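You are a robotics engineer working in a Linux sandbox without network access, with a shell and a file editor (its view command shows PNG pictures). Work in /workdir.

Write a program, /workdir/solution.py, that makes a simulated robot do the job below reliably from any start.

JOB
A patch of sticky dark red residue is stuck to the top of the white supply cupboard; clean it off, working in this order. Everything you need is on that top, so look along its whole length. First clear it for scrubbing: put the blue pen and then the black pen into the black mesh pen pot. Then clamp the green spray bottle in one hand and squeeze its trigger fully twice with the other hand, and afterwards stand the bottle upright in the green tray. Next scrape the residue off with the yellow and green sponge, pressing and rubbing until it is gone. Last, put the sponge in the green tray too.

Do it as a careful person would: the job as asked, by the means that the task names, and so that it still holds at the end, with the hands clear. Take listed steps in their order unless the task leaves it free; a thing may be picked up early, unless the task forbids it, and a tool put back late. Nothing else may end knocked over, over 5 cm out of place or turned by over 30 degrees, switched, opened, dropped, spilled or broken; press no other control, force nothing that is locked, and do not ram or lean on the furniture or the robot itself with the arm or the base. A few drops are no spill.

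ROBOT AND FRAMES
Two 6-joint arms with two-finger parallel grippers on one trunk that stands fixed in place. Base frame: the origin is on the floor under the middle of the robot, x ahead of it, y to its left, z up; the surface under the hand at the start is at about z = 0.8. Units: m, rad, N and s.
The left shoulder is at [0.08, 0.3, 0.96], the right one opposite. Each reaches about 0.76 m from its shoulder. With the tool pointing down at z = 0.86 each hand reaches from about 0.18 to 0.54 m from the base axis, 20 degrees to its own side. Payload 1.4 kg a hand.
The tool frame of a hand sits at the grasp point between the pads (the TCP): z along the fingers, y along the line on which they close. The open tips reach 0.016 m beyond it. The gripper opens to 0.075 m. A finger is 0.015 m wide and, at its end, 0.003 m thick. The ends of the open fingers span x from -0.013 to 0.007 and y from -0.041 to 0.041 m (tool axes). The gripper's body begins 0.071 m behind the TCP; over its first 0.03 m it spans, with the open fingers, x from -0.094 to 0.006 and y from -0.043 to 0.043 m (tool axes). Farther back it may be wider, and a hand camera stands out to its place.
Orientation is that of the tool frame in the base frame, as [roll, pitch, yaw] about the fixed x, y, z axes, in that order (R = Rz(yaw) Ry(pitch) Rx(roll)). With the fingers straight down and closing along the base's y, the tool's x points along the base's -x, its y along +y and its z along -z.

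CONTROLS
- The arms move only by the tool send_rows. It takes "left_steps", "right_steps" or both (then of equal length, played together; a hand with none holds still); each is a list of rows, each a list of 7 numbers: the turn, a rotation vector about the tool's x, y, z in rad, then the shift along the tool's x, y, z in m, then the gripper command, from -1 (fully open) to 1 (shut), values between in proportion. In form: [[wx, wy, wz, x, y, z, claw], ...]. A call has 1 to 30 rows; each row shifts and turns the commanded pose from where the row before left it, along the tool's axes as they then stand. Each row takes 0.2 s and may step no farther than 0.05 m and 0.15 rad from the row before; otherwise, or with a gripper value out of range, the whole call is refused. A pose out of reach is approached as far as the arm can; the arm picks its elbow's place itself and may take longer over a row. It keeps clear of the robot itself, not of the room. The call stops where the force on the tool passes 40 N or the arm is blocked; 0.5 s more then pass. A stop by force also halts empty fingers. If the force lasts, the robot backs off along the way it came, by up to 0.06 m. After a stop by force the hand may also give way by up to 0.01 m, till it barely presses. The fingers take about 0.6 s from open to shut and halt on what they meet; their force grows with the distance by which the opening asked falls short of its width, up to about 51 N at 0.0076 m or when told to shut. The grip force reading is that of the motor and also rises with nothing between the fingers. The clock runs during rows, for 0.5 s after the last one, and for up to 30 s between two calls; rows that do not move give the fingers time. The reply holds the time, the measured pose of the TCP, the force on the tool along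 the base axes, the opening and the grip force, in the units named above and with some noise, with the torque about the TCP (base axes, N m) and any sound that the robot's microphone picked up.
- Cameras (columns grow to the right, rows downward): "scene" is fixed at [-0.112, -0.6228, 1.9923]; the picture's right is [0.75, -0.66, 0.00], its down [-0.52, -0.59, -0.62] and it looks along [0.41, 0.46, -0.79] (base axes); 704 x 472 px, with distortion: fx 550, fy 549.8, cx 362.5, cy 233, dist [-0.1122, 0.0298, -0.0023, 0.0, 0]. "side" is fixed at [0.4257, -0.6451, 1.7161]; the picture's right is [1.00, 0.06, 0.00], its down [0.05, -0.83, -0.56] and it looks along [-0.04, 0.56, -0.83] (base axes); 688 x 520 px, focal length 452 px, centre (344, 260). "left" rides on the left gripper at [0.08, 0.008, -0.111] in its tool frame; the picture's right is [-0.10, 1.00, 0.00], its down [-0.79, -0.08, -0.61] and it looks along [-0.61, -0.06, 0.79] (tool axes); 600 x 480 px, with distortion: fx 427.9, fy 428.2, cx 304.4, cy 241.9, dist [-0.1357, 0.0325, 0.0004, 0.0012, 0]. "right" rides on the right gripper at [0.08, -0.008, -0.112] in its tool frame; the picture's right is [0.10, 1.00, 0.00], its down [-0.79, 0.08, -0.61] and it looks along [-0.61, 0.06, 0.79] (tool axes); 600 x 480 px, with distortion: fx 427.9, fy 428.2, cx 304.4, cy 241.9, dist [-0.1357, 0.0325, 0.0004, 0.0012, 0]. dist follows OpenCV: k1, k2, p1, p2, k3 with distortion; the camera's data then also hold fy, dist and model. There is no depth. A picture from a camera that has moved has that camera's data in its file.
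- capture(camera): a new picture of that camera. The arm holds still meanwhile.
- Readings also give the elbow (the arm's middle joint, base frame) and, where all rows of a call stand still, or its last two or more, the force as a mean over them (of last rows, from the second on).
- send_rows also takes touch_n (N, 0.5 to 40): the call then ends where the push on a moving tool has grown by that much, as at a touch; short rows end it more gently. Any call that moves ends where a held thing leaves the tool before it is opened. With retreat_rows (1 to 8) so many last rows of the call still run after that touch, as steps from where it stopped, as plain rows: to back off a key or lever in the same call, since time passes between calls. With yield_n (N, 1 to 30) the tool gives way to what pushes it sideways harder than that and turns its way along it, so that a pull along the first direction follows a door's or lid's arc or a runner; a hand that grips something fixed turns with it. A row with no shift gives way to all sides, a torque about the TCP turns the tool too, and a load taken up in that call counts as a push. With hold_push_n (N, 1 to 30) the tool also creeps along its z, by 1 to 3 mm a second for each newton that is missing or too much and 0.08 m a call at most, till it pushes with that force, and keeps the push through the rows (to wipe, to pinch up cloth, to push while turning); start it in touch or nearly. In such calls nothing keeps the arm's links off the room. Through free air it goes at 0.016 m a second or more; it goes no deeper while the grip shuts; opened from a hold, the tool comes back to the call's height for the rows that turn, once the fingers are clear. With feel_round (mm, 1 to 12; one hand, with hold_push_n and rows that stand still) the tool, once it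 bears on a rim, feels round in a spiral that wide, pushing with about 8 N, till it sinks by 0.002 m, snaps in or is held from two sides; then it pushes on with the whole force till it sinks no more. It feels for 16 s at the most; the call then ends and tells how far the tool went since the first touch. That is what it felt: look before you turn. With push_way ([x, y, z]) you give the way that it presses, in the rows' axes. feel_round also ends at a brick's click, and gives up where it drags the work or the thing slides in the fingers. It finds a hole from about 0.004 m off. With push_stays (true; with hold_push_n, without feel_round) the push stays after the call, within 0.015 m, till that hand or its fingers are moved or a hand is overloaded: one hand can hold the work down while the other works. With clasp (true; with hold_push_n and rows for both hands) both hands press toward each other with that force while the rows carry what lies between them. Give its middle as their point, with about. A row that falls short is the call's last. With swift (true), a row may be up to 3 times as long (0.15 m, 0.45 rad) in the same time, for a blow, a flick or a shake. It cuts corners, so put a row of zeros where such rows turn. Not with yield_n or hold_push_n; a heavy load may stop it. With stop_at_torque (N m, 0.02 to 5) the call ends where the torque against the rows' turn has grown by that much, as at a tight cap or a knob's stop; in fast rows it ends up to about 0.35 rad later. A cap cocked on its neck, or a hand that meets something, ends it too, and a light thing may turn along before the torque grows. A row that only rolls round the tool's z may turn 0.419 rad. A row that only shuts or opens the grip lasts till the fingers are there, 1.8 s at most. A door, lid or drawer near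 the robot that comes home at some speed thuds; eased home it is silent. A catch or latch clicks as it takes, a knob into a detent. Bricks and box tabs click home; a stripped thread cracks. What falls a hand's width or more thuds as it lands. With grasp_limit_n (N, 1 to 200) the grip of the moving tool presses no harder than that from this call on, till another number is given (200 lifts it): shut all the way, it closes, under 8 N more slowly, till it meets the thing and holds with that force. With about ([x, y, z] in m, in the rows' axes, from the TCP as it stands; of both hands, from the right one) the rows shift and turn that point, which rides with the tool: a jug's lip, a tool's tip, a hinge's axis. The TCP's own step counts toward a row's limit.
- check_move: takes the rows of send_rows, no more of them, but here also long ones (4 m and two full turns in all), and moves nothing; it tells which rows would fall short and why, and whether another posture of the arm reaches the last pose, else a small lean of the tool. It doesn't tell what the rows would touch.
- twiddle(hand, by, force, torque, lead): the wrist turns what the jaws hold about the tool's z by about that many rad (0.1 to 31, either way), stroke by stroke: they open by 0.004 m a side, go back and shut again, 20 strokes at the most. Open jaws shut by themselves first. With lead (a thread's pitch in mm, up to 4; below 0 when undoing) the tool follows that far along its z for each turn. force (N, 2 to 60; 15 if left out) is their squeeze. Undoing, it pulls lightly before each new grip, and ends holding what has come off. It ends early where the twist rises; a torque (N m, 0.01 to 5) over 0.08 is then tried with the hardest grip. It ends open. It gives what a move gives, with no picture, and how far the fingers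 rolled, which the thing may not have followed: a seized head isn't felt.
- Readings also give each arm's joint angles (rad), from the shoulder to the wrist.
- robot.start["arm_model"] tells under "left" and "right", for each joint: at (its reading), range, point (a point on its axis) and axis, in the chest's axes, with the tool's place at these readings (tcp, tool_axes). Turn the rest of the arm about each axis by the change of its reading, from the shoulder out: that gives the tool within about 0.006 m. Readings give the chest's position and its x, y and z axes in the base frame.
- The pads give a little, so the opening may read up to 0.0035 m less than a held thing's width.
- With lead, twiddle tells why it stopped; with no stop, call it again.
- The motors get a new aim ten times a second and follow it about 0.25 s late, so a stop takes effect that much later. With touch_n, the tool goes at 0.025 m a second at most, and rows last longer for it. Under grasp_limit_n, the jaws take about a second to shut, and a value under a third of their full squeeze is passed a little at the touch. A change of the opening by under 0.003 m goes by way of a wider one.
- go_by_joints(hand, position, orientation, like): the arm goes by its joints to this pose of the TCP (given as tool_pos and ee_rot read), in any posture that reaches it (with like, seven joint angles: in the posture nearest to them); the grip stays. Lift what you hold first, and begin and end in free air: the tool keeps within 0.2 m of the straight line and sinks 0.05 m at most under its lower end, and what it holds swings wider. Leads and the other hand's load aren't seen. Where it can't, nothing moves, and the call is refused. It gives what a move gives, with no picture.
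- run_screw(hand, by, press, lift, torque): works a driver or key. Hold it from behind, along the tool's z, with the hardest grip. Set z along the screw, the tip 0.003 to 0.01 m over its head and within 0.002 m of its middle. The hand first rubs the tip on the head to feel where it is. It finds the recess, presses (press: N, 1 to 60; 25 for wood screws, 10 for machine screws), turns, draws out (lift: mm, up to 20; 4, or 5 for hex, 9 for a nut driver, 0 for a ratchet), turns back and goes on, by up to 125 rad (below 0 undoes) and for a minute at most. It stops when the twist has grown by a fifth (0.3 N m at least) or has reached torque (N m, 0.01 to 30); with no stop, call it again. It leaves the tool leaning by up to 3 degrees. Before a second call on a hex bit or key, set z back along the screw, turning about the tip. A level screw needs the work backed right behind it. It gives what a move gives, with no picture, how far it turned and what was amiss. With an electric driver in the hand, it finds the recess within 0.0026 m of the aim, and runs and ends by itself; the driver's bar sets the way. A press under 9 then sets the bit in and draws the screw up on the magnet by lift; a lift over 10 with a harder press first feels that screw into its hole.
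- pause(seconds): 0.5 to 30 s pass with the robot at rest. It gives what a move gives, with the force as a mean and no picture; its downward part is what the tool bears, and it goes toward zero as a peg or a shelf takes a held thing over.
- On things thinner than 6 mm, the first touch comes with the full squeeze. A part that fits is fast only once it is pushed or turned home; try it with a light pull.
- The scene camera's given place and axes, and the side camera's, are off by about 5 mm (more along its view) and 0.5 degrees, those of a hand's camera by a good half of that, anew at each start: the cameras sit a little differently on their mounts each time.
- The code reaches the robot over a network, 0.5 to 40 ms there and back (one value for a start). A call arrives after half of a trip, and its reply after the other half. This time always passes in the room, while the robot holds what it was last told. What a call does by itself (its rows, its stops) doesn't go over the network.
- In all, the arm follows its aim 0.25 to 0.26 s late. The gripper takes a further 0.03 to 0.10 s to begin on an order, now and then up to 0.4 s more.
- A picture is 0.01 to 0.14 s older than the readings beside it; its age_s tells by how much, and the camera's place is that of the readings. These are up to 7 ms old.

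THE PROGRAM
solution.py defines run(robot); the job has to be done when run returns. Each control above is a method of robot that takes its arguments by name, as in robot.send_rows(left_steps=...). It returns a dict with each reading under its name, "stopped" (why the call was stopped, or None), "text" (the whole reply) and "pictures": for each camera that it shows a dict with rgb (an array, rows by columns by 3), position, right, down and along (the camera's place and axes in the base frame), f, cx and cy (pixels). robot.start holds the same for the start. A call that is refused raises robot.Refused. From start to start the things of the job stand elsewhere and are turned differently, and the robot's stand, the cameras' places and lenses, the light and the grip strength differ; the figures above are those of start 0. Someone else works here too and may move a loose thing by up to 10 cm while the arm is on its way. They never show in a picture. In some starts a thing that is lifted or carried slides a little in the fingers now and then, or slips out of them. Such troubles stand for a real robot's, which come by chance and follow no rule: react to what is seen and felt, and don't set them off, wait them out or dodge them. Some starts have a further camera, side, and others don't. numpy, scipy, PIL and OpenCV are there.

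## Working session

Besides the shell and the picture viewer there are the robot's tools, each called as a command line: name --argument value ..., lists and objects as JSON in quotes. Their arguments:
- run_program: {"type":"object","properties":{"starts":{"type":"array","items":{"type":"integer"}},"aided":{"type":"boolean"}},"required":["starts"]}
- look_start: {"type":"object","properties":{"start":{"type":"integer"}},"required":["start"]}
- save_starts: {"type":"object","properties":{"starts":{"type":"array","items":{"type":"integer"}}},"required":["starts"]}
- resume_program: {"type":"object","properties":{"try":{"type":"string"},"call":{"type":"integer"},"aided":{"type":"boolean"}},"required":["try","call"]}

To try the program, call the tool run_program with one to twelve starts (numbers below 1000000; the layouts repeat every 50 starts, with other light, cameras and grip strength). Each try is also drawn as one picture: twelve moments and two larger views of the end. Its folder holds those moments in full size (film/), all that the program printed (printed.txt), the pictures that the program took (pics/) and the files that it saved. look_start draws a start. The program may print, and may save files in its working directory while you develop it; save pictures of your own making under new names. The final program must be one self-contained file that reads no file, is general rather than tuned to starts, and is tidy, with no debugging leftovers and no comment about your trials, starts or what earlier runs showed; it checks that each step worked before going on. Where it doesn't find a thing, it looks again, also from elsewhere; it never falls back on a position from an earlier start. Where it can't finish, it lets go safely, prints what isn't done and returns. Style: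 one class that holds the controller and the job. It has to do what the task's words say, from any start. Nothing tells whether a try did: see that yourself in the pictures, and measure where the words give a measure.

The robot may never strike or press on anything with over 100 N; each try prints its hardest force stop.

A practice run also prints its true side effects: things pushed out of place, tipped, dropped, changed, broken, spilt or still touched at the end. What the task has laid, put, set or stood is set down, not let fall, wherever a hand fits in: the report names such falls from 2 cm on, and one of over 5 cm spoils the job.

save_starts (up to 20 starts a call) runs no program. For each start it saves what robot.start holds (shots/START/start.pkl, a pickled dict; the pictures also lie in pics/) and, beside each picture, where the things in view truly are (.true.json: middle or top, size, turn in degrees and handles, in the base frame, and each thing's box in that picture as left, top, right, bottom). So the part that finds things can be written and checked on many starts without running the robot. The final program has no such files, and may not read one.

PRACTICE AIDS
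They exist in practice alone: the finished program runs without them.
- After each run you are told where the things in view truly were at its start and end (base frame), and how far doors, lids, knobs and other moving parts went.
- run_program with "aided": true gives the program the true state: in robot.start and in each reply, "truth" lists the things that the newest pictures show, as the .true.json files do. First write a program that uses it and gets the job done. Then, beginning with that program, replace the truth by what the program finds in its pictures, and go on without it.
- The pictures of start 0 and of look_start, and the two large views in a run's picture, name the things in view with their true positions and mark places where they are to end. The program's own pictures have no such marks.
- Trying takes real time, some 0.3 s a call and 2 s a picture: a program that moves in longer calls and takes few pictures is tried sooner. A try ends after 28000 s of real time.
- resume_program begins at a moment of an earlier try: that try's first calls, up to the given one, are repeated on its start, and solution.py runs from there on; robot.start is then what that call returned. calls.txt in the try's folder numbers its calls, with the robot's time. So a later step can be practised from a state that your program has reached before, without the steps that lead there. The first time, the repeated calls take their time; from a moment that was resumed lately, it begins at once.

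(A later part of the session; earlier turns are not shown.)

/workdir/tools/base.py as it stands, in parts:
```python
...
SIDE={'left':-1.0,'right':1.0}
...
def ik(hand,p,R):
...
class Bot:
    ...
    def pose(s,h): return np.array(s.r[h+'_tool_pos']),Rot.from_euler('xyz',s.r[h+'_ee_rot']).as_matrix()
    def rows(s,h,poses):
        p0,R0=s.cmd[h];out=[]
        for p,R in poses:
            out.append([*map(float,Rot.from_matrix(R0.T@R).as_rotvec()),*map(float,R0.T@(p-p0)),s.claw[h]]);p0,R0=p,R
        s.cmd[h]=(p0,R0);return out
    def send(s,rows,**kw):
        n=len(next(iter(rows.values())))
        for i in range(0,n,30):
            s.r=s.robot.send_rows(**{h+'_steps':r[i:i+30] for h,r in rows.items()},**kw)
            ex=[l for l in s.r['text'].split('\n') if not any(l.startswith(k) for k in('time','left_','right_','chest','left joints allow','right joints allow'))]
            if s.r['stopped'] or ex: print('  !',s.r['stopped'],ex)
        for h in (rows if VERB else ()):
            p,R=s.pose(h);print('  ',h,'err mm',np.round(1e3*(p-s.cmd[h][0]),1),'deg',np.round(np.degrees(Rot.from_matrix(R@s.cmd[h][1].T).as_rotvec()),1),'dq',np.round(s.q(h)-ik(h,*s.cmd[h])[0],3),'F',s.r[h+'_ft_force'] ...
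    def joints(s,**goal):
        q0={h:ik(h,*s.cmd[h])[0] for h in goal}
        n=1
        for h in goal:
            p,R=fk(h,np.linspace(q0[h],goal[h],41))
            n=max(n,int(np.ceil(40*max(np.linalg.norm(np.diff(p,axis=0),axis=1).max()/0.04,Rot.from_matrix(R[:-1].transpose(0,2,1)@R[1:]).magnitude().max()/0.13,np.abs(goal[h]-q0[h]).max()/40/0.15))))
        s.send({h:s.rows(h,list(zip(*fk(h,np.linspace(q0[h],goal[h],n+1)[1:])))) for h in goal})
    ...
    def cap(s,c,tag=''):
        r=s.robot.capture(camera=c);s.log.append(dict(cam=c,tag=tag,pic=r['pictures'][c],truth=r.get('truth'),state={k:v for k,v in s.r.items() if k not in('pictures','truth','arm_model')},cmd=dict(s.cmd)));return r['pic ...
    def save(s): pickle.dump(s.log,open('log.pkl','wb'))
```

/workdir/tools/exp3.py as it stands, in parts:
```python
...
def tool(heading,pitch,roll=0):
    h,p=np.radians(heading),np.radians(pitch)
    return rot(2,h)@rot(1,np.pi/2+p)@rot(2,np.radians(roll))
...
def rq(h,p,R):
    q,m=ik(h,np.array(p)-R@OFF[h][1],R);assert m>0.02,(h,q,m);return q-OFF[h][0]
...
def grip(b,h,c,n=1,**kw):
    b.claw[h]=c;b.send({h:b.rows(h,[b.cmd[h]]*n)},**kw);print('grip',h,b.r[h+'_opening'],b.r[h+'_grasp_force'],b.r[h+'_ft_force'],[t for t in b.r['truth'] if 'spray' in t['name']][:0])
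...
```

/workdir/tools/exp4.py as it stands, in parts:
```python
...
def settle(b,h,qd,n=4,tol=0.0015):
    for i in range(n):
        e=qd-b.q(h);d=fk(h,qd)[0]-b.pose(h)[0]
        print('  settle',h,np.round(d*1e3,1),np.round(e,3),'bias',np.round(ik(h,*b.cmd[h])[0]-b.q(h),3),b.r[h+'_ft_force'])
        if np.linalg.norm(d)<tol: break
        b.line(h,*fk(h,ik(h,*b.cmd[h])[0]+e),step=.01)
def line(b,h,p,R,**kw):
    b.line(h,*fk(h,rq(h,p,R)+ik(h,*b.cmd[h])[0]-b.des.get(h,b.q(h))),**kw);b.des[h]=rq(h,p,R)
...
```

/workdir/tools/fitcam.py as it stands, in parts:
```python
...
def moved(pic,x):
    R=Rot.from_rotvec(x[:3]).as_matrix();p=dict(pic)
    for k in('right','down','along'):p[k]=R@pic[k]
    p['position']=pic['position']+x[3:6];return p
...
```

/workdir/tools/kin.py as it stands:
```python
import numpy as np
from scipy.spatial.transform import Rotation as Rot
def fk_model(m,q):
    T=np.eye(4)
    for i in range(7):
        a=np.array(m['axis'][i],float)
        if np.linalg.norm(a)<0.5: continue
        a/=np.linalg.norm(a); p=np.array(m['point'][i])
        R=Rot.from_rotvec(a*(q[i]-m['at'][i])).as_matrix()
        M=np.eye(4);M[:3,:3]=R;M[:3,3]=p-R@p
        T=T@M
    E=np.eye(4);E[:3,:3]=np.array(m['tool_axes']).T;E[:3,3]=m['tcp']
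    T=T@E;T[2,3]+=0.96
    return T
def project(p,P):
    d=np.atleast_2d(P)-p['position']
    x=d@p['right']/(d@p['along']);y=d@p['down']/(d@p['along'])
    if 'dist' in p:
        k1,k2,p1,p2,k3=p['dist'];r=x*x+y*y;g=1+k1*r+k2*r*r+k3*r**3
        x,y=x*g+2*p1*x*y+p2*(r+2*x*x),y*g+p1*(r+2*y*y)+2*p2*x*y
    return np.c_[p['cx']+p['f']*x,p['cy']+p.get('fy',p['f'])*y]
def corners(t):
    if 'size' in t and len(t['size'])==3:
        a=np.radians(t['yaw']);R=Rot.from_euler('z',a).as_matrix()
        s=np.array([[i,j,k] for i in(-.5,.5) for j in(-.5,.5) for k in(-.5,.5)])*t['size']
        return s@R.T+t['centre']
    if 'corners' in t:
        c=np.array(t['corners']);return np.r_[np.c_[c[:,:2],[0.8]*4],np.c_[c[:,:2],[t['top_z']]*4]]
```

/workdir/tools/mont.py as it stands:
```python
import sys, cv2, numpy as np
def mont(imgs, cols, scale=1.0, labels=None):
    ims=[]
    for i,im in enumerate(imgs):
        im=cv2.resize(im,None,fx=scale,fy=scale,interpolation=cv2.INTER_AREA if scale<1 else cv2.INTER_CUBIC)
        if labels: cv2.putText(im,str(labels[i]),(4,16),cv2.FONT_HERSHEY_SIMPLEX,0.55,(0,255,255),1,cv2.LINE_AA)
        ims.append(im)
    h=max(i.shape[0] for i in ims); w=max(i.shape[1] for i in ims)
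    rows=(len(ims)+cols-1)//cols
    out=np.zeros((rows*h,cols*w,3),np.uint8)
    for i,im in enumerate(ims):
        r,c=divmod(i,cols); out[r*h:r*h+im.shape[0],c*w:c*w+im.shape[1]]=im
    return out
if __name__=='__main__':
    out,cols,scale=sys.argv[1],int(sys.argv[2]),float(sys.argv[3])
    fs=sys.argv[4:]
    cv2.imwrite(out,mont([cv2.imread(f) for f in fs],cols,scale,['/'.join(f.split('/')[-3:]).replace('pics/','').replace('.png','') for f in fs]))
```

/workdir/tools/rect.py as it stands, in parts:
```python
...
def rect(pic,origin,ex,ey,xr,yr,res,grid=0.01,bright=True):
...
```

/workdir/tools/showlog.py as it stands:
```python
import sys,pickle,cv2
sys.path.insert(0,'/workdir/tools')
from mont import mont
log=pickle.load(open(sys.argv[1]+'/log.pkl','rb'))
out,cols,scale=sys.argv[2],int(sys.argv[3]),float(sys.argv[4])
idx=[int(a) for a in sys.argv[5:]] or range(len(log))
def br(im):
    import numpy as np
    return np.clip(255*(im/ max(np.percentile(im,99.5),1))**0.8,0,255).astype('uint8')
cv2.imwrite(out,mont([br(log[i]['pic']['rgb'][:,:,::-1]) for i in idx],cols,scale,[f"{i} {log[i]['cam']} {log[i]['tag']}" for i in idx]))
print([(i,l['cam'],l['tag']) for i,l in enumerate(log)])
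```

```bash
cd /workdir; cat tools/exp3.py tools/exp4.py tools/fit2.py tools/fit3.py; ls shots/0 shots/0/pics; cat shots/0/pics/*scene.true.json
```

```text
import cv2
def tool(heading,pitch,roll=0):
    h,p=np.radians(heading),np.radians(pitch)
    return rot(2,h)@rot(1,np.pi/2+p)@rot(2,np.radians(roll))
OFF={'left':(np.radians([0.1,0.5,0.1,1.2,-1.4,1.2]),np.zeros(3)),'right':(np.radians([-0.6,-2.6,3.3,-4.9,-2.0,-2.4]),np.radians([1.3,-1.5,-5.1])*.15)}
def rq(h,p,R):
    q,m=ik(h,np.array(p)-R@OFF[h][1],R);assert m>0.02,(h,q,m);return q-OFF[h][0]
def line(b,h,p,R,**kw): b.line(h,*fk(h,rq(h,p,R)),**kw)
def grip(b,h,c,n=1,**kw):
    b.claw[h]=c;b.send({h:b.rows(h,[b.cmd[h]]*n)},**kw);print('grip',h,b.r[h+'_opening'],b.r[h+'_grasp_force'],b.r[h+'_ft_force'],[t for t in b.r['truth'] if 'spray' in t['name']][:0])
def run(robot):
    b=Bot(robot)
    b.send({h:b.rows(h,[(b.cmd[h][0]+[0,0,0.03*k],b.cmd[h][1]) for k in(1,2,3)]) for h in SIDE})
    hi=np.array([0,0,1.5,1.2,0,0.]);b.joints(left=hi,right=hi)
    g=np.array([0.4395,-0.1,1.009]);R=tool(0,40)
    b.joints(left=rq('left',g-0.09*R[:,2],R));b.cap('left','pre')
    line(b,'left',g,R,step=.02);b.cap('left','at')
    grip(b,'left',1);b.cap('left','grip')
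    line(b,'left',g+[-0.01,0.015,.02],R,step=.01);b.cap('left','lift')
    g=np.array([0.42,-0.03,1.04]);R=tool(-45,40)
    line(b,'left',g,R,step=.015)
    n=np.array([1,-1,0])/2**.5;t=g+n*0.015+[0,0,-0.047];S=tool(45,-5)
    b.joints(right=rq('right',t-0.1*S[:,2],S));b.cap('right','pre');b.cap('scene','pre')
    line(b,'right',t-0.04*S[:,2],S,step=.02);b.cap('right','near');b.cap('side','near');b.cap('left','near')
    for l in b.log: print([(t['name'][-7:],t['centre'],t.get('yaw'),t.get('tilt'),t.get('now')) for t in l['truth'] if 'spray' in t['name']])
    b.save()
exec_=0
def settle(b,h,qd,n=4,tol=0.0015):
    for i in range(n):
        e=qd-b.q(h);d=fk(h,qd)[0]-b.pose(h)[0]
        print('  settle',h,np.round(d*1e3,1),np.round(e,3),'bias',np.round(ik(h,*b.cmd[h])[0]-b.q(h),3),b.r[h+'_ft_force'])
        if np.linalg.norm(d)<tol: break
        b.line(h,*fk(h,ik(h,*b.cmd[h])[0]+e),step=.01)
def line(b,h,p,R,**kw):
    b.line(h,*fk(h,rq(h,p,R)+ik(h,*b.cmd[h])[0]-b.des.get(h,b.q(h))),**kw);b.des[h]=rq(h,p,R)
def run(robot):
  b=Bot(robot);b.des={}
  try:
    b.send({h:b.rows(h,[(b.cmd[h][0]+[0,0,0.03*k],b.cmd[h][1]) for k in(1,2,3)]) for h in SIDE})
    hi=np.array([0,0,1.5,1.2,0,0.]);b.joints(left=hi,right=hi)
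    g=np.array([0.4395,-0.1,1.009]);R=tool(0,35)
    b.joints(left=rq('left',g-0.09*R[:,2],R))
    line(b,'left',g,R,step=.02);settle(b,'left',b.des['left'])
    grip(b,'left',1)
    line(b,'left',g+[-0.02,0.03,.03],R,step=.01);settle(b,'left',b.des['left']);b.cap('left','lift')
    g=np.array([0.42,-0.03,1.04]);R=tool(-45,35)
    line(b,'left',g,R,step=.015);settle(b,'left',b.des['left'])
    n=np.array([1,-1,0])/2**.5;t=g+n*0.015+[0,0,-0.05];S=tool(45,-5)
    b.joints(right=rq('right',t-0.1*S[:,2],S));b.cap('right','pre')
    line(b,'right',t-0.045*S[:,2],S,step=.02);settle(b,'right',b.des['right']);b.cap('right','near');b.cap('left','near')
    line(b,'right',t-0.006*S[:,2],S,step=.01);settle(b,'right',b.des['right']);b.cap('right','at');b.cap('left','at')
    for c in (-.6,-.4,-.2,1,-1):
        grip(b,'right',c,3);b.cap('right',str(c))
  finally:
    for l in b.log: print(l['tag'],[(t['centre'],t.get('yaw'),t.get('tilt')) if 'now' not in t else t['now'] for t in l['truth'] if 'spray' in t['name']])
    b.save()
import sys;sys.path.insert(0,'/workdir/tools')
from fitcam import *
from scipy.optimize import minimize
def fingermask(cam):
    m=np.zeros((480,600),np.uint8)
    P=np.array([[190,180],[218,180],[222,385],[320,368],[425,360],[405,160],[435,160],[600,320],[600,480],[0,480],[25,360]]) if cam=='left' else np.array([[185,160],[215,160],[200,355],[315,365],[398,400],[402,178],[432,178],[600,350],[600,480],[0,480],[0,355]])
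    cv2.fillPoly(m,[P],1);return cv2.dilate(m,np.ones((15,15)))>0
def samples(S):
    P=[];D=[]
    for a,b in S:
        n=max(2,int(np.linalg.norm(a-b)/0.006));t=(np.arange(n)+.5)/n
        P+=list(a+t[:,None]*(b-a));D+=[(b-a)/np.linalg.norm(b-a)]*n
    return np.array(P),np.array(D)
def edgefit(pic,cam,S,x0=np.zeros(6),search=True):
    P,D=samples(S);d=P-pic['position'];z=d@pic['along'];ok=(z>0.05)&(np.linalg.norm(d,axis=1)<1.45*z);P,D=P[ok],D[ok]
    L=np.log(pic['rgb'].astype(np.float32)+12);mask=fingermask(cam) if cam in SIDE else np.zeros(L.shape[:2],bool)
    mask[:3]=mask[-3:]=True;mask[:,:3]=mask[:,-3:]=True
    G=cv2.GaussianBlur(L,(0,0),1.0);gx=cv2.Sobel(G,cv2.CV_32F,1,0)/8;gy=cv2.Sobel(G,cv2.CV_32F,0,1)/8
    maps=[]
    for a in np.arange(12)*np.pi/12:
        e=np.abs(gx*np.cos(a)+gy*np.sin(a)).max(2)-0.7*np.abs(-gx*np.sin(a)+gy*np.cos(a)).max(2);e=np.sqrt(np.clip(e/0.08,0,1.5));e[mask]=0.1;maps.append(e)
    uv=project(pic,P);t=project(pic,P+1e-3*D)-uv;ang=(np.round((np.arctan2(t[:,1],t[:,0])+np.pi/2)/(np.pi/12))%12).astype(int)
    def mk(s): 
        M=np.array([cv2.GaussianBlur(m,(0,0),s) for m in maps]) if s else np.array(maps)
        def f(x):
            uv=project(moved(pic,x*sc),P);return -map_coordinates(M,[ang,uv[:,1],uv[:,0]],order=1,cval=0.1).sum()+0.02*(x[3:]**2).sum()
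        return f
    sc=np.array([.01,.01,.01,.003,.003,.003]);f=mk(3)
    c=[x0/sc]
    if search:
        B=np.array([pic['right'],pic['down'],pic['along']])
        g=[np.r_[np.array([a,b,r])@B,0,0,0] for a in np.arange(-10,11,1.25) for b in np.arange(-10,11,1.25) for r in(-6,-3,0,3,6)]
        v=[f(x) for x in g];c=[g[i] for i in np.argsort(v)[:6]]
    f1,f0=mk(1.5),mk(0);res=[]
    for x in c:
        for ff in(f,f1,f0): r=minimize(ff,x,method='BFGS',options=dict(eps=0.03,maxiter=40));x=r.x
        res.append((r.fun,x*sc))
    res.sort(key=lambda a:a[0]);return res[0][1],res[0][0]
if __name__=='__main__':
    np.set_printoptions(precision=1,suppress=True,linewidth=200)
    log=pickle.load(open(sys.argv[1]+'/log.pkl','rb'));s=sys.argv[1].split('start')[-1]
    S=segs(json.load(open(f'/workdir/shots/{s}/pics/000_scene.true.json'))['things'])[:-2]
    idx=[int(a) for a in sys.argv[2:]] or range(len(log));ims=[];out={}
    for i in idx:
        l=log[i];x,v=edgefit(l['pic'],l['cam'],S);out[i]=x
        p=moved(l['pic'],x);ims.append(draw(p,S))
        if l['cam'] in SIDE:
            tcp=np.array(l['state'][l['cam']+'_tool_pos']);e=x[3:]+np.cross(x[:3],tcp-l['pic']['position'])
            print(i,l['cam'],np.degrees(x[:3]),'cam',x[3:]*1e3,'tcp',e*1e3,round(v),'q',np.degrees(canon(l['cam'],l['state'][l['cam']+'_joint angles'])).round())
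        else: print(i,l['cam'],np.degrees(x[:3]),x[3:]*1e3)
    pickle.dump(out,open('/workdir/view/fit_'+sys.argv[1].split('/')[-1]+'.pkl','wb'))
    cv2.imwrite('/workdir/view/a.png',mont(ims,5 if len(ims)>12 else 4,0.6 if len(ims)>12 else 0.7,list(idx)))
import sys;sys.path.insert(0,'/workdir/tools')
from fit2 import *
np.set_printoptions(precision=1,suppress=True,linewidth=200)
def data(run,h):
    log=pickle.load(open(f'runs/{run}/log.pkl','rb'));fit=pickle.load(open(f'view/fit_{run}.pkl','rb'));D=[]
    for i,l in enumerate(log):
        if l['cam']==h and l['tag']!='start':
            q=canon(h,l['state'][h+'_joint angles']);D.append((i,q,fit[i],l))
    return D
def cam(h,q):
    p,R=fk(h,q);return p+R@[.08,0,-.112],R
def design(h,q,kinds):
    c,R=cam(h,q);cols=[]
    def col(w,o): return np.r_[w,np.cross(w,c-o)]
    J=[]
    for k in range(6):
        dq=np.zeros(6);dq[k]=1e-5;c2,R2=cam(h,q+dq);J.append(np.r_[Rot.from_matrix(R2@R.T).as_rotvec(),c2-c]/1e-5)
    if 'j' in kinds: cols+=J
    if 't' in kinds: cols+=[col(R[:,k],fk(h,q)[0]) for k in range(3)]
    if 'p' in kinds: cols+=[np.r_[0,0,0,R[:,k]]*0.15 for k in range(3)]
    if 'b' in kinds: cols+=[col(np.eye(3)[k],np.array([0.06,-.3*SIDE[h],.9])) for k in range(2)]
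    if 'w' in kinds: cols+=[col(np.eye(3)[k],fk(h,q)[0]) for k in range(3)]
    if 'g' in kinds:
        def U(q):
            ch=chain(h,q);return 1.2*(ch[0][0][2]+ch[1][0][2])/2+1.0*(ch[1][0][2]+ch[2][0][2])/2+0.8*ch[3][0][2]+0.7*(ch[4][0]+ch[4][1]@[-.044,0,-.1])[2]
        for k in(1,2,3,4):
            dq=np.zeros(6);dq[k]=1e-5;tau=-(U(q+dq)-U(q))/1e-5*9.8;cols.append(J[k]*tau/(4 if k<3 else 1))
    return np.array(cols).T
if __name__=='__main__':
  for run in('005_start0','005_start3','005_start9'):
    for h in SIDE:
        D=data(run,h);W=np.array([1/.006]*3+[1/.003]*3)
        for kinds in('j','tp','jtp','jtpg','jtpgb'):
            A=np.array([design(h,d[1],kinds) for d in D]);y=np.array([d[2] for d in D]);w=np.ones(len(D))
            for it in range(20):
                M=(A*W[:,None]*w[:,None,None]).reshape(-1,A.shape[2]);x=np.linalg.solve(M.T@M+np.eye(A.shape[2])/0.04**2,M.T@(y*W*w[:,None]).ravel())
                r=y-A@x;w=1/np.sqrt(1+((r*W)**2).mean(1)**2/4)
            print(run,h,kinds,'med deg %.2f mm %.1f'%(np.degrees(np.median(np.linalg.norm(r[:,:3],axis=1))),1e3*np.median(np.linalg.norm(r[:,3:],axis=1))),np.degrees(x))
shots/0:
pics
start.pkl

shots/0/pics:
000_left.json
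000_left.png
000_left.true.json
000_right.json
000_right.png
000_right.true.json
000_scene.json
000_scene.png
000_scene.true.json
000_side.json
000_side.png
000_side.true.json
{"time_s": 0.0, "things": [{"name": "pen", "centre": [0.406, 0.206, 0.805], "size": [0.142, 0.012, 0.01], "yaw": 28.0, "tilt": 0, "foot_top_z": [0.8, 0.81], "box": [294, 208, 316, 245]}, {"name": "pen pot", "centre": [0.664, 0.173, 0.849], "size": [0.08, 0.08, 0.098], "yaw": 0.0, "tilt": 0, "foot_top_z": [0.8, 0.898], "box": [368, 155, 397, 199]}, {"name": "pen", "centre": [0.372, 0.027, 0.805], "size": [0.142, 0.012, 0.01], "yaw": 56.0, "tilt": 0, "foot_top_z": [0.8, 0.81], "box": [333, 251, 342, 296]}, {"name": "small spray bottle", "centre": [0.448, -0.1, 0.912], "size": [0.099, 0.052, 0.225], "yaw": -180.0, "tilt": 0, "foot_top_z": [0.8, 1.025], "box": [377, 221, 414, 300]}, {"name": "small spray bottle trigger", "centre": [0.479, -0.1, 0.98], "handles": [[0.486, -0.1, 0.975]], "moves": "turns", "axis": [0.0, 1.0, 0.0], "pivot": [0.475, -0.1, 1.003], "now": -0.0, "shut_open": [0.0, 20.0], "box": [402, 237, 408, 246]}, {"name": "returns tray", "top": [0.624, -0.085, 0.803], "size": [0.188, 0.248], "yaw": 2.0}, {"name": "sponge", "centre": [0.427, -0.447, 0.816], "corners": [[0.386, -0.482, 0.803], [0.444, -0.498, 0.817], [0.468, -0.412, 0.829], [0.41, -0.396, 0.803]], "top_z": 0.832, "box": [467, 359, 514, 409]}, {"name": "returns tray", "centre": [0.624, -0.085, 0.825], "size": [0.2, 0.26, 0.05], "yaw": -178.0, "tilt": 0, "foot_top_z": [0.8, 0.85], "box": [376, 191, 499, 267]}, {"name": "packed tray", "centre": [0.476, 0.5, 0.755], "size": [0.2, 0.26, 0.05], "yaw": -90.0, "tilt": 0, "foot_top_z": [0.73, 0.78], "box": [215, 134, 320, 214]}, {"name": "whiteboard wiper", "centre": [0.62, -0.4, 0.814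], "size": [0.112, 0.05, 0.028], "yaw": -180.0, "tilt": 0, "foot_top_z": [0.8, 0.828], "box": [504, 300, 548, 344]}, {"name": "right supply cupboard door", "centre": [0.325, -0.299, 0.541], "handles": [[0.278, -0.146, 0.67]], "moves": "turns", "axis": [0.0, 0.0, 1.0], "pivot": [0.316, -0.498, 0.54], "now": 0.0, "shut_open": [0.0, 108.0], "box": [356, 344, 479, 488]}, {"name": "left supply cupboard door", "centre": [0.325, 0.099, 0.541], "handles": [[0.278, -0.053, 0.67]], "moves": "turns", "axis": [0.0, 0.0, -1.0], "pivot": [0.316, 0.299, 0.54], "now": 0.0, "shut_open": [0.0, 108.0], "box": [262, 222, 356, 395]}]}
```

```bash
cd /workdir; python3 tools/mont.py view/a.png 3 0.9 shots/{0,1,2,3,4,5}/pics/000_scene.png; python3 tools/mont.py view/b.png 3 0.9 shots/{0,1,2,3,4,5}/pics/000_side.png; python3 tools/showlog.py runs/008_start0 view/c.png 4 0.75
```

```text
[(0, 'left', 'lift'), (1, 'right', 'pre'), (2, 'right', 'near'), (3, 'left', 'near'), (4, 'right', 'at'), (5, 'left', 'at'), (6, 'right', '-0.6'), (7, 'right', '-0.4'), (8, 'right', '-0.2'), (9, 'right', '1'), (10, 'right', '-1')]
```

View /workdir/view/a.png

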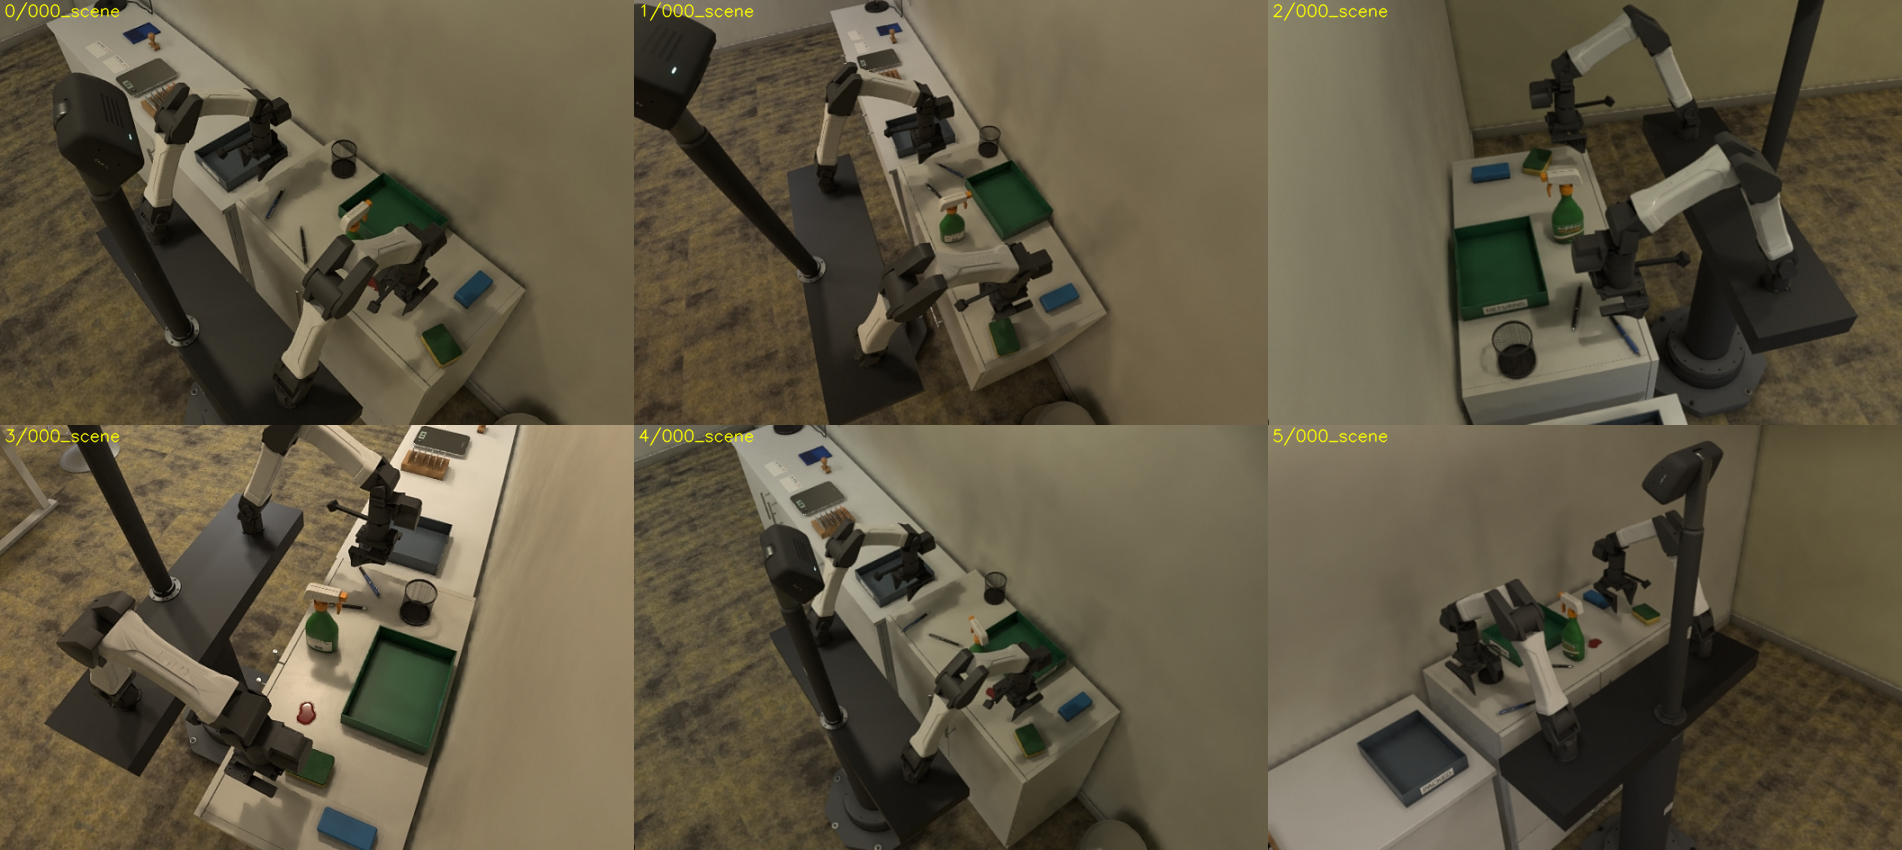

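View /workdir/view/c.png

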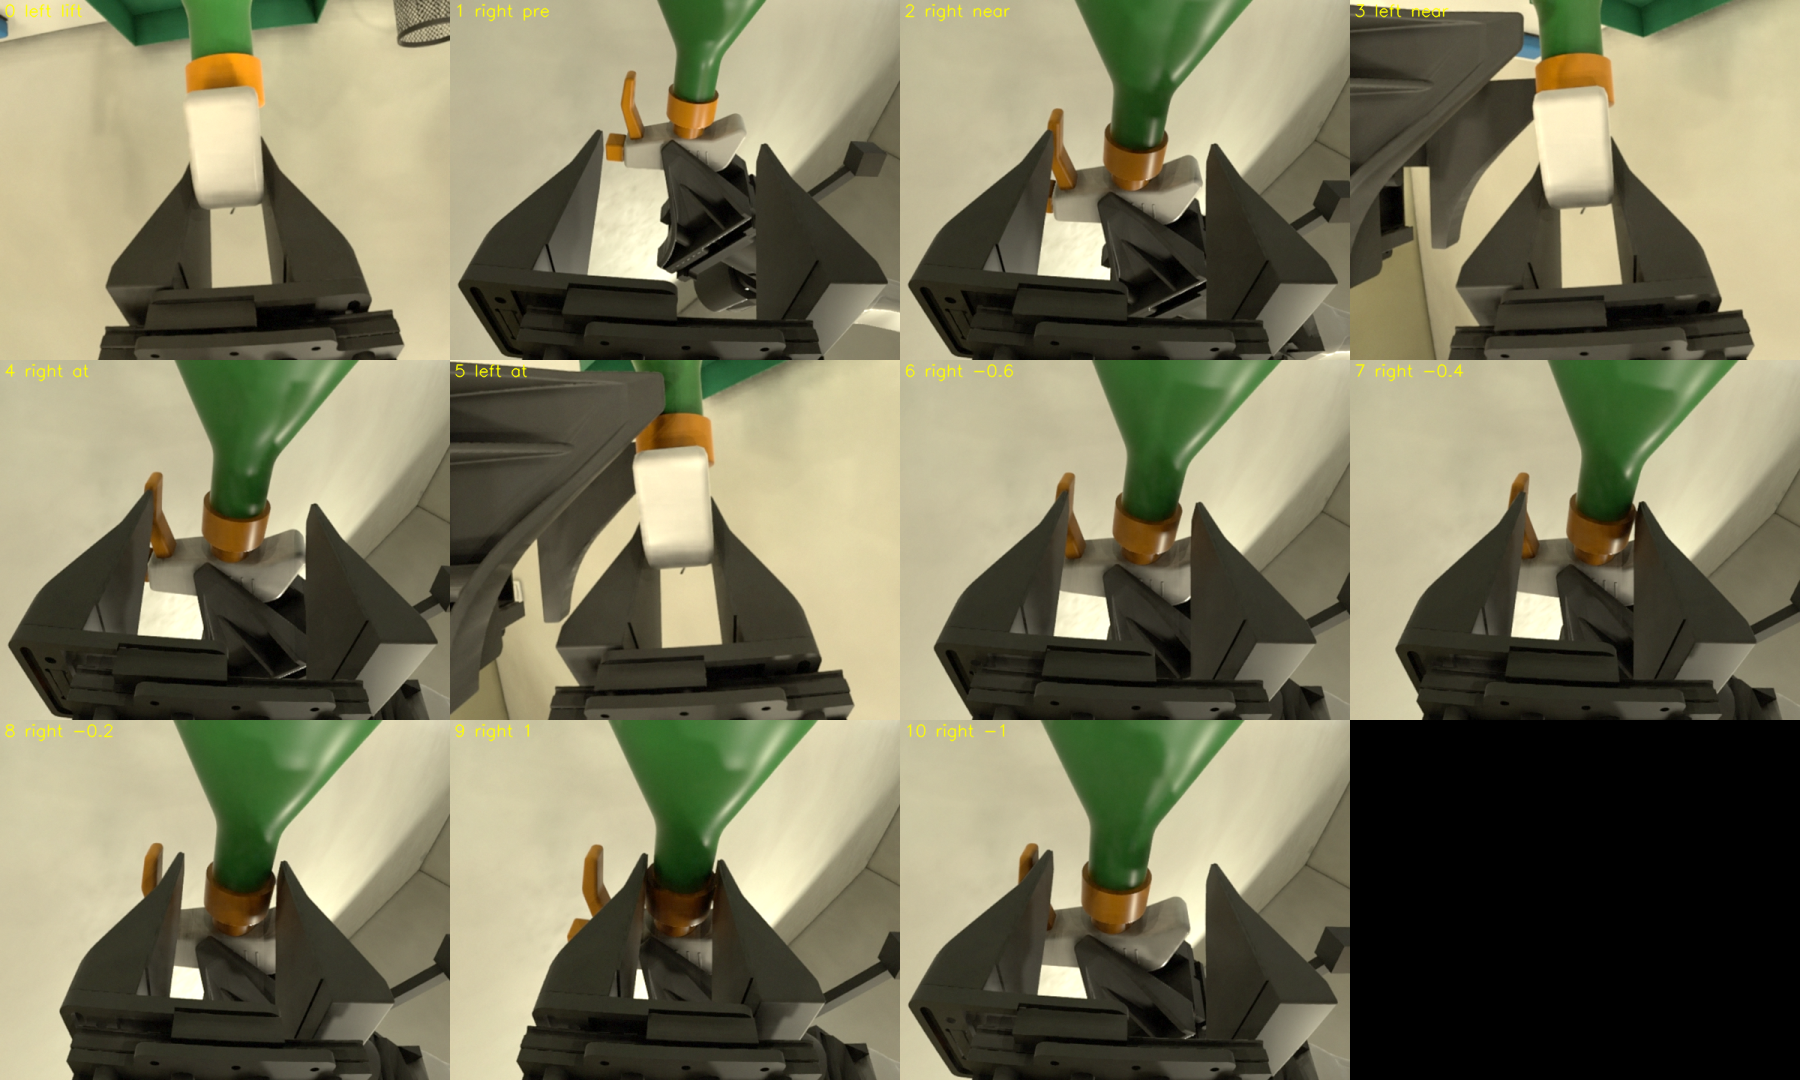

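```bash
cd /workdir; cat > /tmp/r.py <<'E'
import sys;sys.path.insert(0,'tools')
from fitcam import *
from rect import rect
ims=[]
for run in('005_start0','005_start3','005_start9'):
    log=pickle.load(open(f'runs/{run}/log.pkl','rb'));fit=pickle.load(open(f'view/fit_{run}.pkl','rb'))
    i=[i for i,l in enumerate(log) if l['cam']=='side'][-1]
    ims.append(rect(moved(log[i]['pic'],fit[i]),[0,0,.8],[1,0,0],[0,1,0],(0.25,0.8),(-0.55,0.42),0.001,grid=0.05))
cv2.imwrite('view/a.png',np.hstack(ims))
E
python3 /tmp/r.py; cat runs/008_start0/calls.txt | cut -c1-200; python3 tools/fit3.py
```

```text
1 1.2 s send_rows
2 2.6 s send_rows
3 6.0 s send_rows
4 7.5 s send_rows
5 8.2 s send_rows
6 8.9 s send_rows
7 9.9 s send_rows
8 11.0 s send_rows
9 12.5 s send_rows
10 13.7 s send_rows
11 14.7 s send_rows
12 15.4 s send_rows
13 16.2 s send_rows
14 16.2 s capture
15 18.1 s send_rows
16 18.9 s send_rows
17 19.6 s send_rows
18 20.3 s send_rows
19 21.1 s send_rows
20 25.0 s send_rows
21 25.0 s capture
22 26.2 s send_rows
23 26.9 s send_rows
24 26.9 s capture
25 27.0 s capture
26 28.3 s send_rows
27 29.1 s send_rows
28 29.8 s send_rows
29 29.8 s capture
30 29.9 s capture
31 31.2 s send_rows
32 31.2 s capture
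33 32.4 s send_rows
34 32.4 s capture
35 33.7 s send_rows
36 33.8 s capture
37 35.1 s send_rows
38 35.1 s capture
39 36.7 s send_rows
40 36.7 s capture
005_start0 left j med deg 0.94 mm 6.0 [ 0.1  0.5  0.1  1.2 -1.4  1.2]
005_start0 left tp med deg 2.69 mm 8.7 [-1.4 -0.6 -0.1 -1.1  0.6  0.3]
005_start0 left jtp med deg 0.68 mm 5.9 [ 0.1  0.4 -0.   1.5 -1.4  0.5 -0.1 -0.7  0.7 -0.3 -0.5  0.1]
005_start0 left jtpg med deg 0.59 mm 6.2 [ 0.1  0.6 -1.4  1.3 -1.4  0.5 -0.2 -0.6  0.6 -0.3 -0.3  0.1 -0.1  0.9  0.3 -0.7]
005_start0 left jtpgb med deg 0.48 mm 6.8 [ 0.1  1.1 -1.   1.2 -1.3  0.5 -0.2 -0.6  0.6 -0.4 -0.4  0.4 -0.  -0.7 -0.   0.6  0.5  0.3]
005_start0 right j med deg 0.96 mm 17.6 [-0.7 -3.4  1.3 -2.2 -1.8 -2.3]
005_start0 right tp med deg 5.39 mm 14.9 [-1.5 -4.7 -2.4 -0.  -1.8 -3.2]
005_start0 right jtp med deg 0.73 mm 12.7 [-0.6 -2.6  3.3 -4.9 -1.8 -1.4 -0.2 -0.5 -1.   1.3 -1.5 -5.1]
005_start0 right jtpg med deg 0.86 mm 12.1 [-0.6 -2.7  1.2 -4.7 -1.8 -1.4 -0.3 -0.4 -1.   1.1 -1.5 -5.4  0.1  1.7 -0.6 -0.6]
005_start0 right jtpgb med deg 0.54 mm 7.6 [-0.4 -1.6  1.3 -5.  -1.4 -1.6 -0.2 -0.2 -1.1  0.5 -1.5 -5.1  0.5 -1.4  0.2  1.6 -0.4  1.6]
005_start3 left j med deg 0.84 mm 8.5 [ 0.3  0.1 -0.4  0.1  1.1  3.9]
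005_start3 left tp med deg 0.89 mm 7.5 [ 0.5 -0.4  3.8 -1.4  1.  -0.7]
005_start3 left jtp med deg 0.69 mm 7.1 [ 0.2 -0.1  0.4 -0.4  0.9  2.1  0.1 -0.2  1.8 -1.3  0.9 -1. ]
005_start3 left jtpg med deg 0.68 mm 7.0 [ 0.2 -0.5 -0.4 -0.5  0.8  2.1  0.2 -0.3  1.8 -1.4  1.  -0.9  0.1  0.7  0.2 -0.8]
005_start3 left jtpgb med deg 0.48 mm 5.8 [ 0.4  0.5 -0.5 -0.5  1.3  2.   0.2 -0.1  1.7 -1.5  1.2 -0.5  0.2 -1.2  0.1  0.8  0.3  0.5]
005_start3 right j med deg 0.79 mm 12.1 [-0.4 -3.3  3.5 -3.4 -1.   2.2]
005_start3 right tp med deg 3.71 mm 14.3 [ 0.7 -2.4  1.4 -0.3 -0.2 -2.2]
005_start3 right jtp med deg 0.61 mm 10.0 [-0.2 -2.6  3.8 -4.5 -0.7  1.2 -0.7  0.2  1.1 -0.6  0.4 -3.5]
005_start3 right jtpg med deg 0.60 mm 9.4 [-0.2 -3.1  2.5 -4.6 -0.7  1.2 -0.6  0.3  1.  -0.7  0.5 -3.5  0.1  1.2 -0.1 -1. ]
005_start3 right jtpgb med deg 0.53 mm 8.1 [-0.2 -2.   2.1 -4.4 -0.9  1.2 -0.4  0.1  1.  -0.6  0.8 -1.6  0.3 -1.9  0.4  1.4  0.2  2.3]
005_start9 left j med deg 1.01 mm 7.2 [-0.1  0.1  0.2  0.6 -0.3 -0.3]
005_start9 left tp med deg 1.14 mm 6.9 [-0.4 -0.2 -0.6  0.1  0.5 -0. ]
005_start9 left jtp med deg 0.81 mm 6.6 [-0.1  0.2  0.1  0.6 -0.3 -0.1 -0.2 -0.5 -0.2 -0.   0.4 -0.1]
005_start9 left jtpg med deg 0.65 mm 5.8 [-0.1  0.2 -1.3  1.  -0.2 -0.1 -0.2 -0.6 -0.2 -0.1  0.3  0.1  0.   1.1 -0.5 -1.4]
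005_start9 left jtpgb med deg 0.69 mm 6.6 [-0.   0.7 -1.3  1.1 -0.1 -0.1 -0.3 -0.5 -0.2 -0.2  0.2  0.7  0.1 -0.9  0.1  0.9 -0.3  0.2]
005_start9 right j med deg 0.99 mm 7.4 [ 0.2 -0.9  1.5 -1.9  0.4  1. ]
005_start9 right tp med deg 1.25 mm 7.1 [ 0.1 -0.9  0.5 -0.   0.7  0.4]
005_start9 right jtp med deg 0.87 mm 6.9 [ 0.2 -1.   1.7 -1.8  0.5  0.5 -0.1 -0.4  0.4 -1.2  0.6  0.1]
005_start9 right jtpg med deg 0.71 mm 6.9 [-0.  -1.5  0.7 -1.9  0.3  0.5 -0.  -0.3  0.2 -1.3  0.8  0.   0.4  0.8  0.  -1.5]
005_start9 right jtpgb med deg 0.50 mm 5.5 [-0.  -0.4  0.7 -2.   0.2  0.5 -0.2 -0.2  0.3 -1.5  0.6  0.8  0.3 -1.3  0.3  0.8  0.3  0.7]
```

View /workdir/view/a.png

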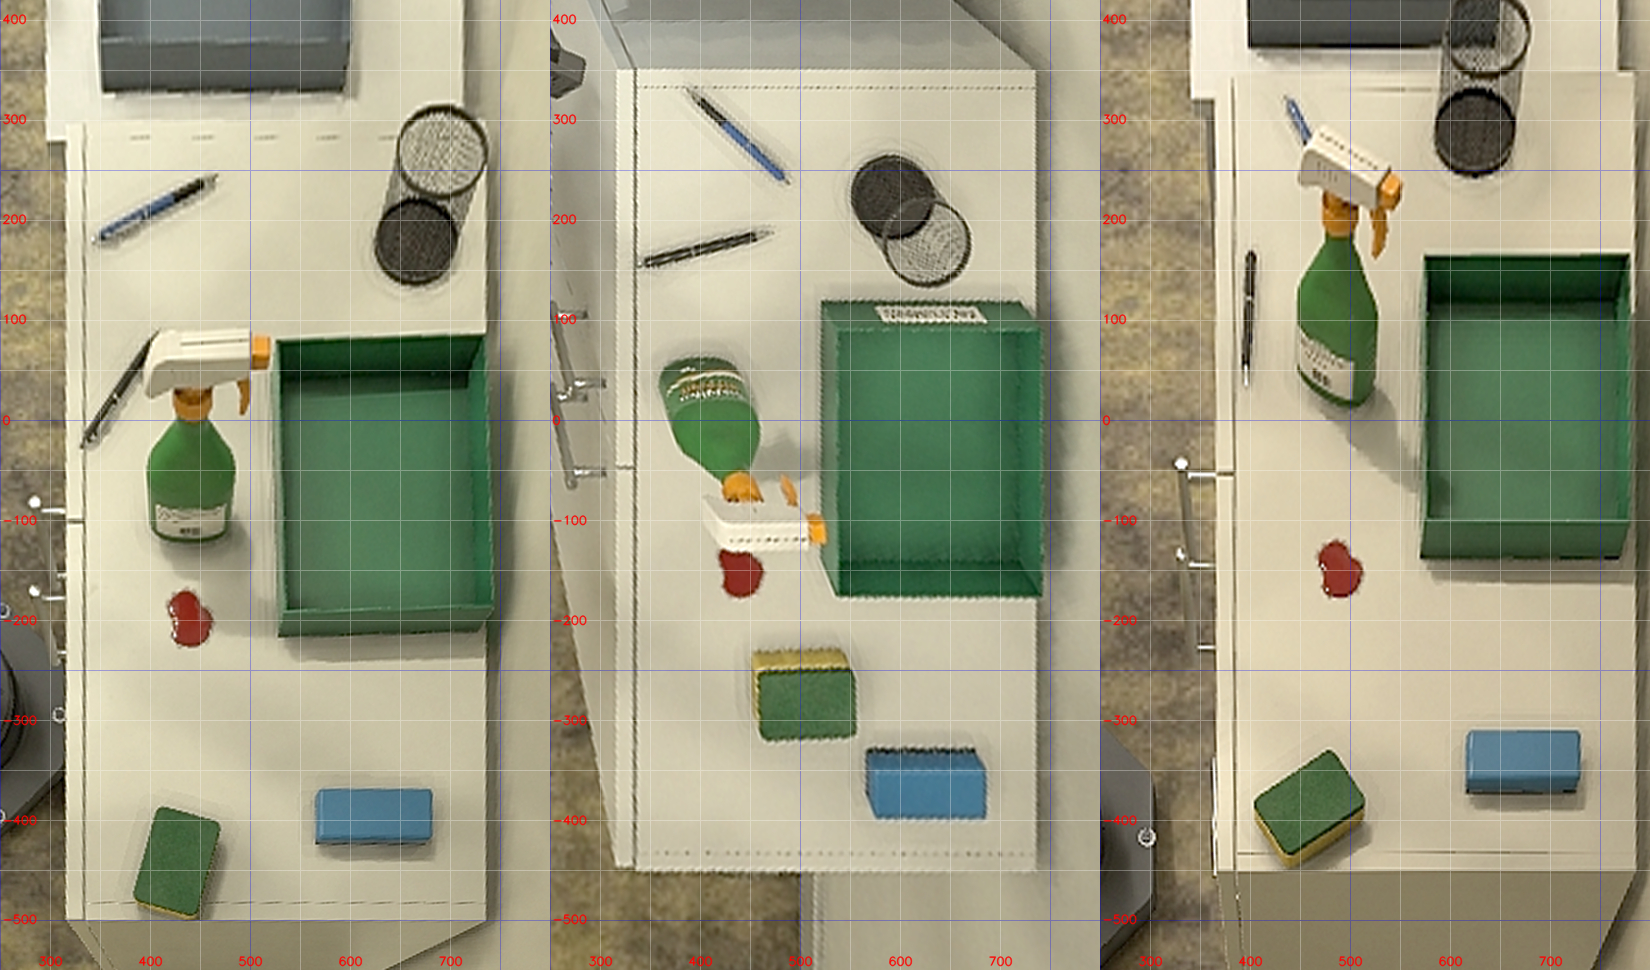

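```bash
cd /workdir; cat > tools/exp5.py <<'E'
def tr(b,tag):
    print(tag,[(t['name'][-7:],t['centre'],t.get('yaw'),t.get('tilt')) if 'now' not in t else t['now'] for t in b.r.get('truth',[]) if 'spray' in t['name'] or 'sponge' in t['name']])
def run(robot):
  b=Bot(robot);b.des={}
  try:
    b.send({h:b.rows(h,[(b.cmd[h][0]+[0,0,0.03*k],b.cmd[h][1]) for k in(1,2,3)]) for h in SIDE})
    hi=np.array([0,0,1.5,1.2,0,0.]);b.joints(left=hi,right=hi)
    g=np.array([0.4395,-0.1,1.009]);R=tool(0,35)
    b.joints(left=rq('left',g-0.09*R[:,2],R))
    line(b,'left',g,R,step=.02);settle(b,'left',b.des['left'])
    grip(b,'left',1)
    line(b,'left',g+[-0.02,0.03,.03],R,step=.01);settle(b,'left',b.des['left'])
    g=np.array([0.42,-0.03,1.04]);R=tool(-45,35)
    line(b,'left',g,R,step=.015);settle(b,'left',b.des['left'])
    n=np.array([1,-1,0])/2**.5;t=g+n*0.024+[0,0,-0.05];S=tool(45,-5)
    b.joints(right=rq('right',t-0.1*S[:,2],S))
    line(b,'right',t-0.045*S[:,2],S,step=.02);settle(b,'right',b.des['right']);b.cap('right','near')
    line(b,'right',t-0.006*S[:,2],S,step=.01);settle(b,'right',b.des['right']);b.cap('right','at')
    for c in (-.6,-.45,-.3,1,-1,1,-1):
        grip(b,'right',c,3);b.cap('right',str(c));b.cap('side',str(c))
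    line(b,'right',t-0.1*S[:,2],S,step=.02);b.joints(right=hi);b.des.pop('right')
    line(b,'left',g+[0,0,.06],R,step=.015);settle(b,'left',b.des['left'])
    g=np.array([0.59,-0.02,1.10]);R=tool(-25,35)
    line(b,'left',g,R,step=.015);settle(b,'left',b.des['left']);b.cap('side','over')
    for z in (1.04,1.025,1.015,1.005,0.995,0.985,0.975,0.965):
        line(b,'left',np.r_[g[:2],z],R,step=.01)
        if z>1.03: settle(b,'left',b.des['left'])
        print('down',z,np.round(b.pose('left')[0],4),b.r['left_ee_rot'],b.r['left_ft_force'])
    b.cap('side','down');grip(b,'left',-1);print(b.pose('left')[0]);b.cap('side','open')
    b.des.pop('left');b.cmd0=b.pose('left');b.line('left',b.cmd0[0]-0.1*R[:,2],b.cmd0[1]);b.joints(left=hi);b.cap('side','left')
    s=np.array([0.427,-0.447,0.822]);R=tool(-15-90+90+90-15+15,90)
    R=tool(75-90+90-180+0,90) if 0 else tool(75,90)
    b.joints(right=rq('right',s+[0,0,.1],R));b.cap('right','pre')
    line(b,'right',s+[0,0,.03],R,step=.02);settle(b,'right',b.des['right']);b.cap('right','near')
    line(b,'right',s,R,step=.02);settle(b,'right',b.des['right']);b.cap('right','at');grip(b,'right',1);b.cap('right','grip')
    line(b,'right',s+[0,0,.05],R,step=.02)
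    c=np.array([0.439,-0.198,0.835]);R=tool(70,90)
    line(b,'right',c+[0,0,.04],R);b.cap('right','over');line(b,'right',c,R);settle(b,'right',b.des['right'])
    for k in range(4):
        p=b.cmd['right'][0];z0=b.pose('right')[0]
        b.send({'right':b.rows('right',[(p,R0) for R0 in [b.cmd['right'][1]]*8])},hold_push_n=10);print('push',b.pose('right')[0],b.r['right_ft_force'],b.r['text'][-300:])
        b.send({'right':b.rows('right',[(p+[0,0.035*np.sin(i*np.pi/3),0],b.cmd['right'][1]) for i in range(1,31)])},hold_push_n=10);print('rub',b.pose('right')[0],b.r['right_ft_force'],b.r['right_opening'])
        b.cap('side','rub')
        b.line('right',p+[0,-.08,.06]);b.cap('side','lift');b.cap('right','lift');b.line('right',p+[0,0,.02]);b.line('right',p)
  finally:
    for l in b.log: print(l['tag'],[(t['centre'],t.get('yaw'),t.get('tilt')) if 'now' not in t else t['now'] for t in l['truth'] if 'spray' in t['name'] or 'sponge' in t['name']][-2:])
    b.save()
E
cat tools/base.py tools/coll.py tools/exp3.py tools/exp4.py tools/exp5.py > solution.py; python3 -c "
exec(open('solution.py').read())
for p,R in(([0.427,-0.447,0.822],tool(75,90)),([0.427,-0.447,0.922],tool(75,90)),([0.439,-0.198,0.835],tool(70,90))): print(ik('right',np.array(p),R))
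for p,R in(([0.59,-0.02,1.10],tool(-25,35)),([0.59,-0.02,.97],tool(-25,35))): print(ik('left',np.array(p),R))
"
```

```text
(array([-2.69453230e-01,  5.97593065e-01,  1.69099614e+00,  8.53003448e-01,
       -1.22461093e-16, -1.57845017e+00]), np.float64(0.4805498309800118))
(array([-2.69453230e-01,  4.81699122e-01,  1.45511227e+00,  1.20478126e+00,
       -1.22461093e-16, -1.57845017e+00]), np.float64(0.33121873529650037))
(array([ 3.48896450e-01,  6.71341345e-01,  1.51045518e+00,  9.59796129e-01,
       -9.38267211e-17, -8.72834026e-01]), np.float64(0.5762038706001154))
(array([-0.5664524 ,  0.93816956,  0.24017101,  1.00731557, -0.10648876,
       -0.07491743]), np.float64(-1.118125752572508))
(array([-0.5664524 ,  0.73229073,  1.12709121,  0.3262742 , -0.10648876,
       -0.07491743]), np.float64(0.586920199691108))
```

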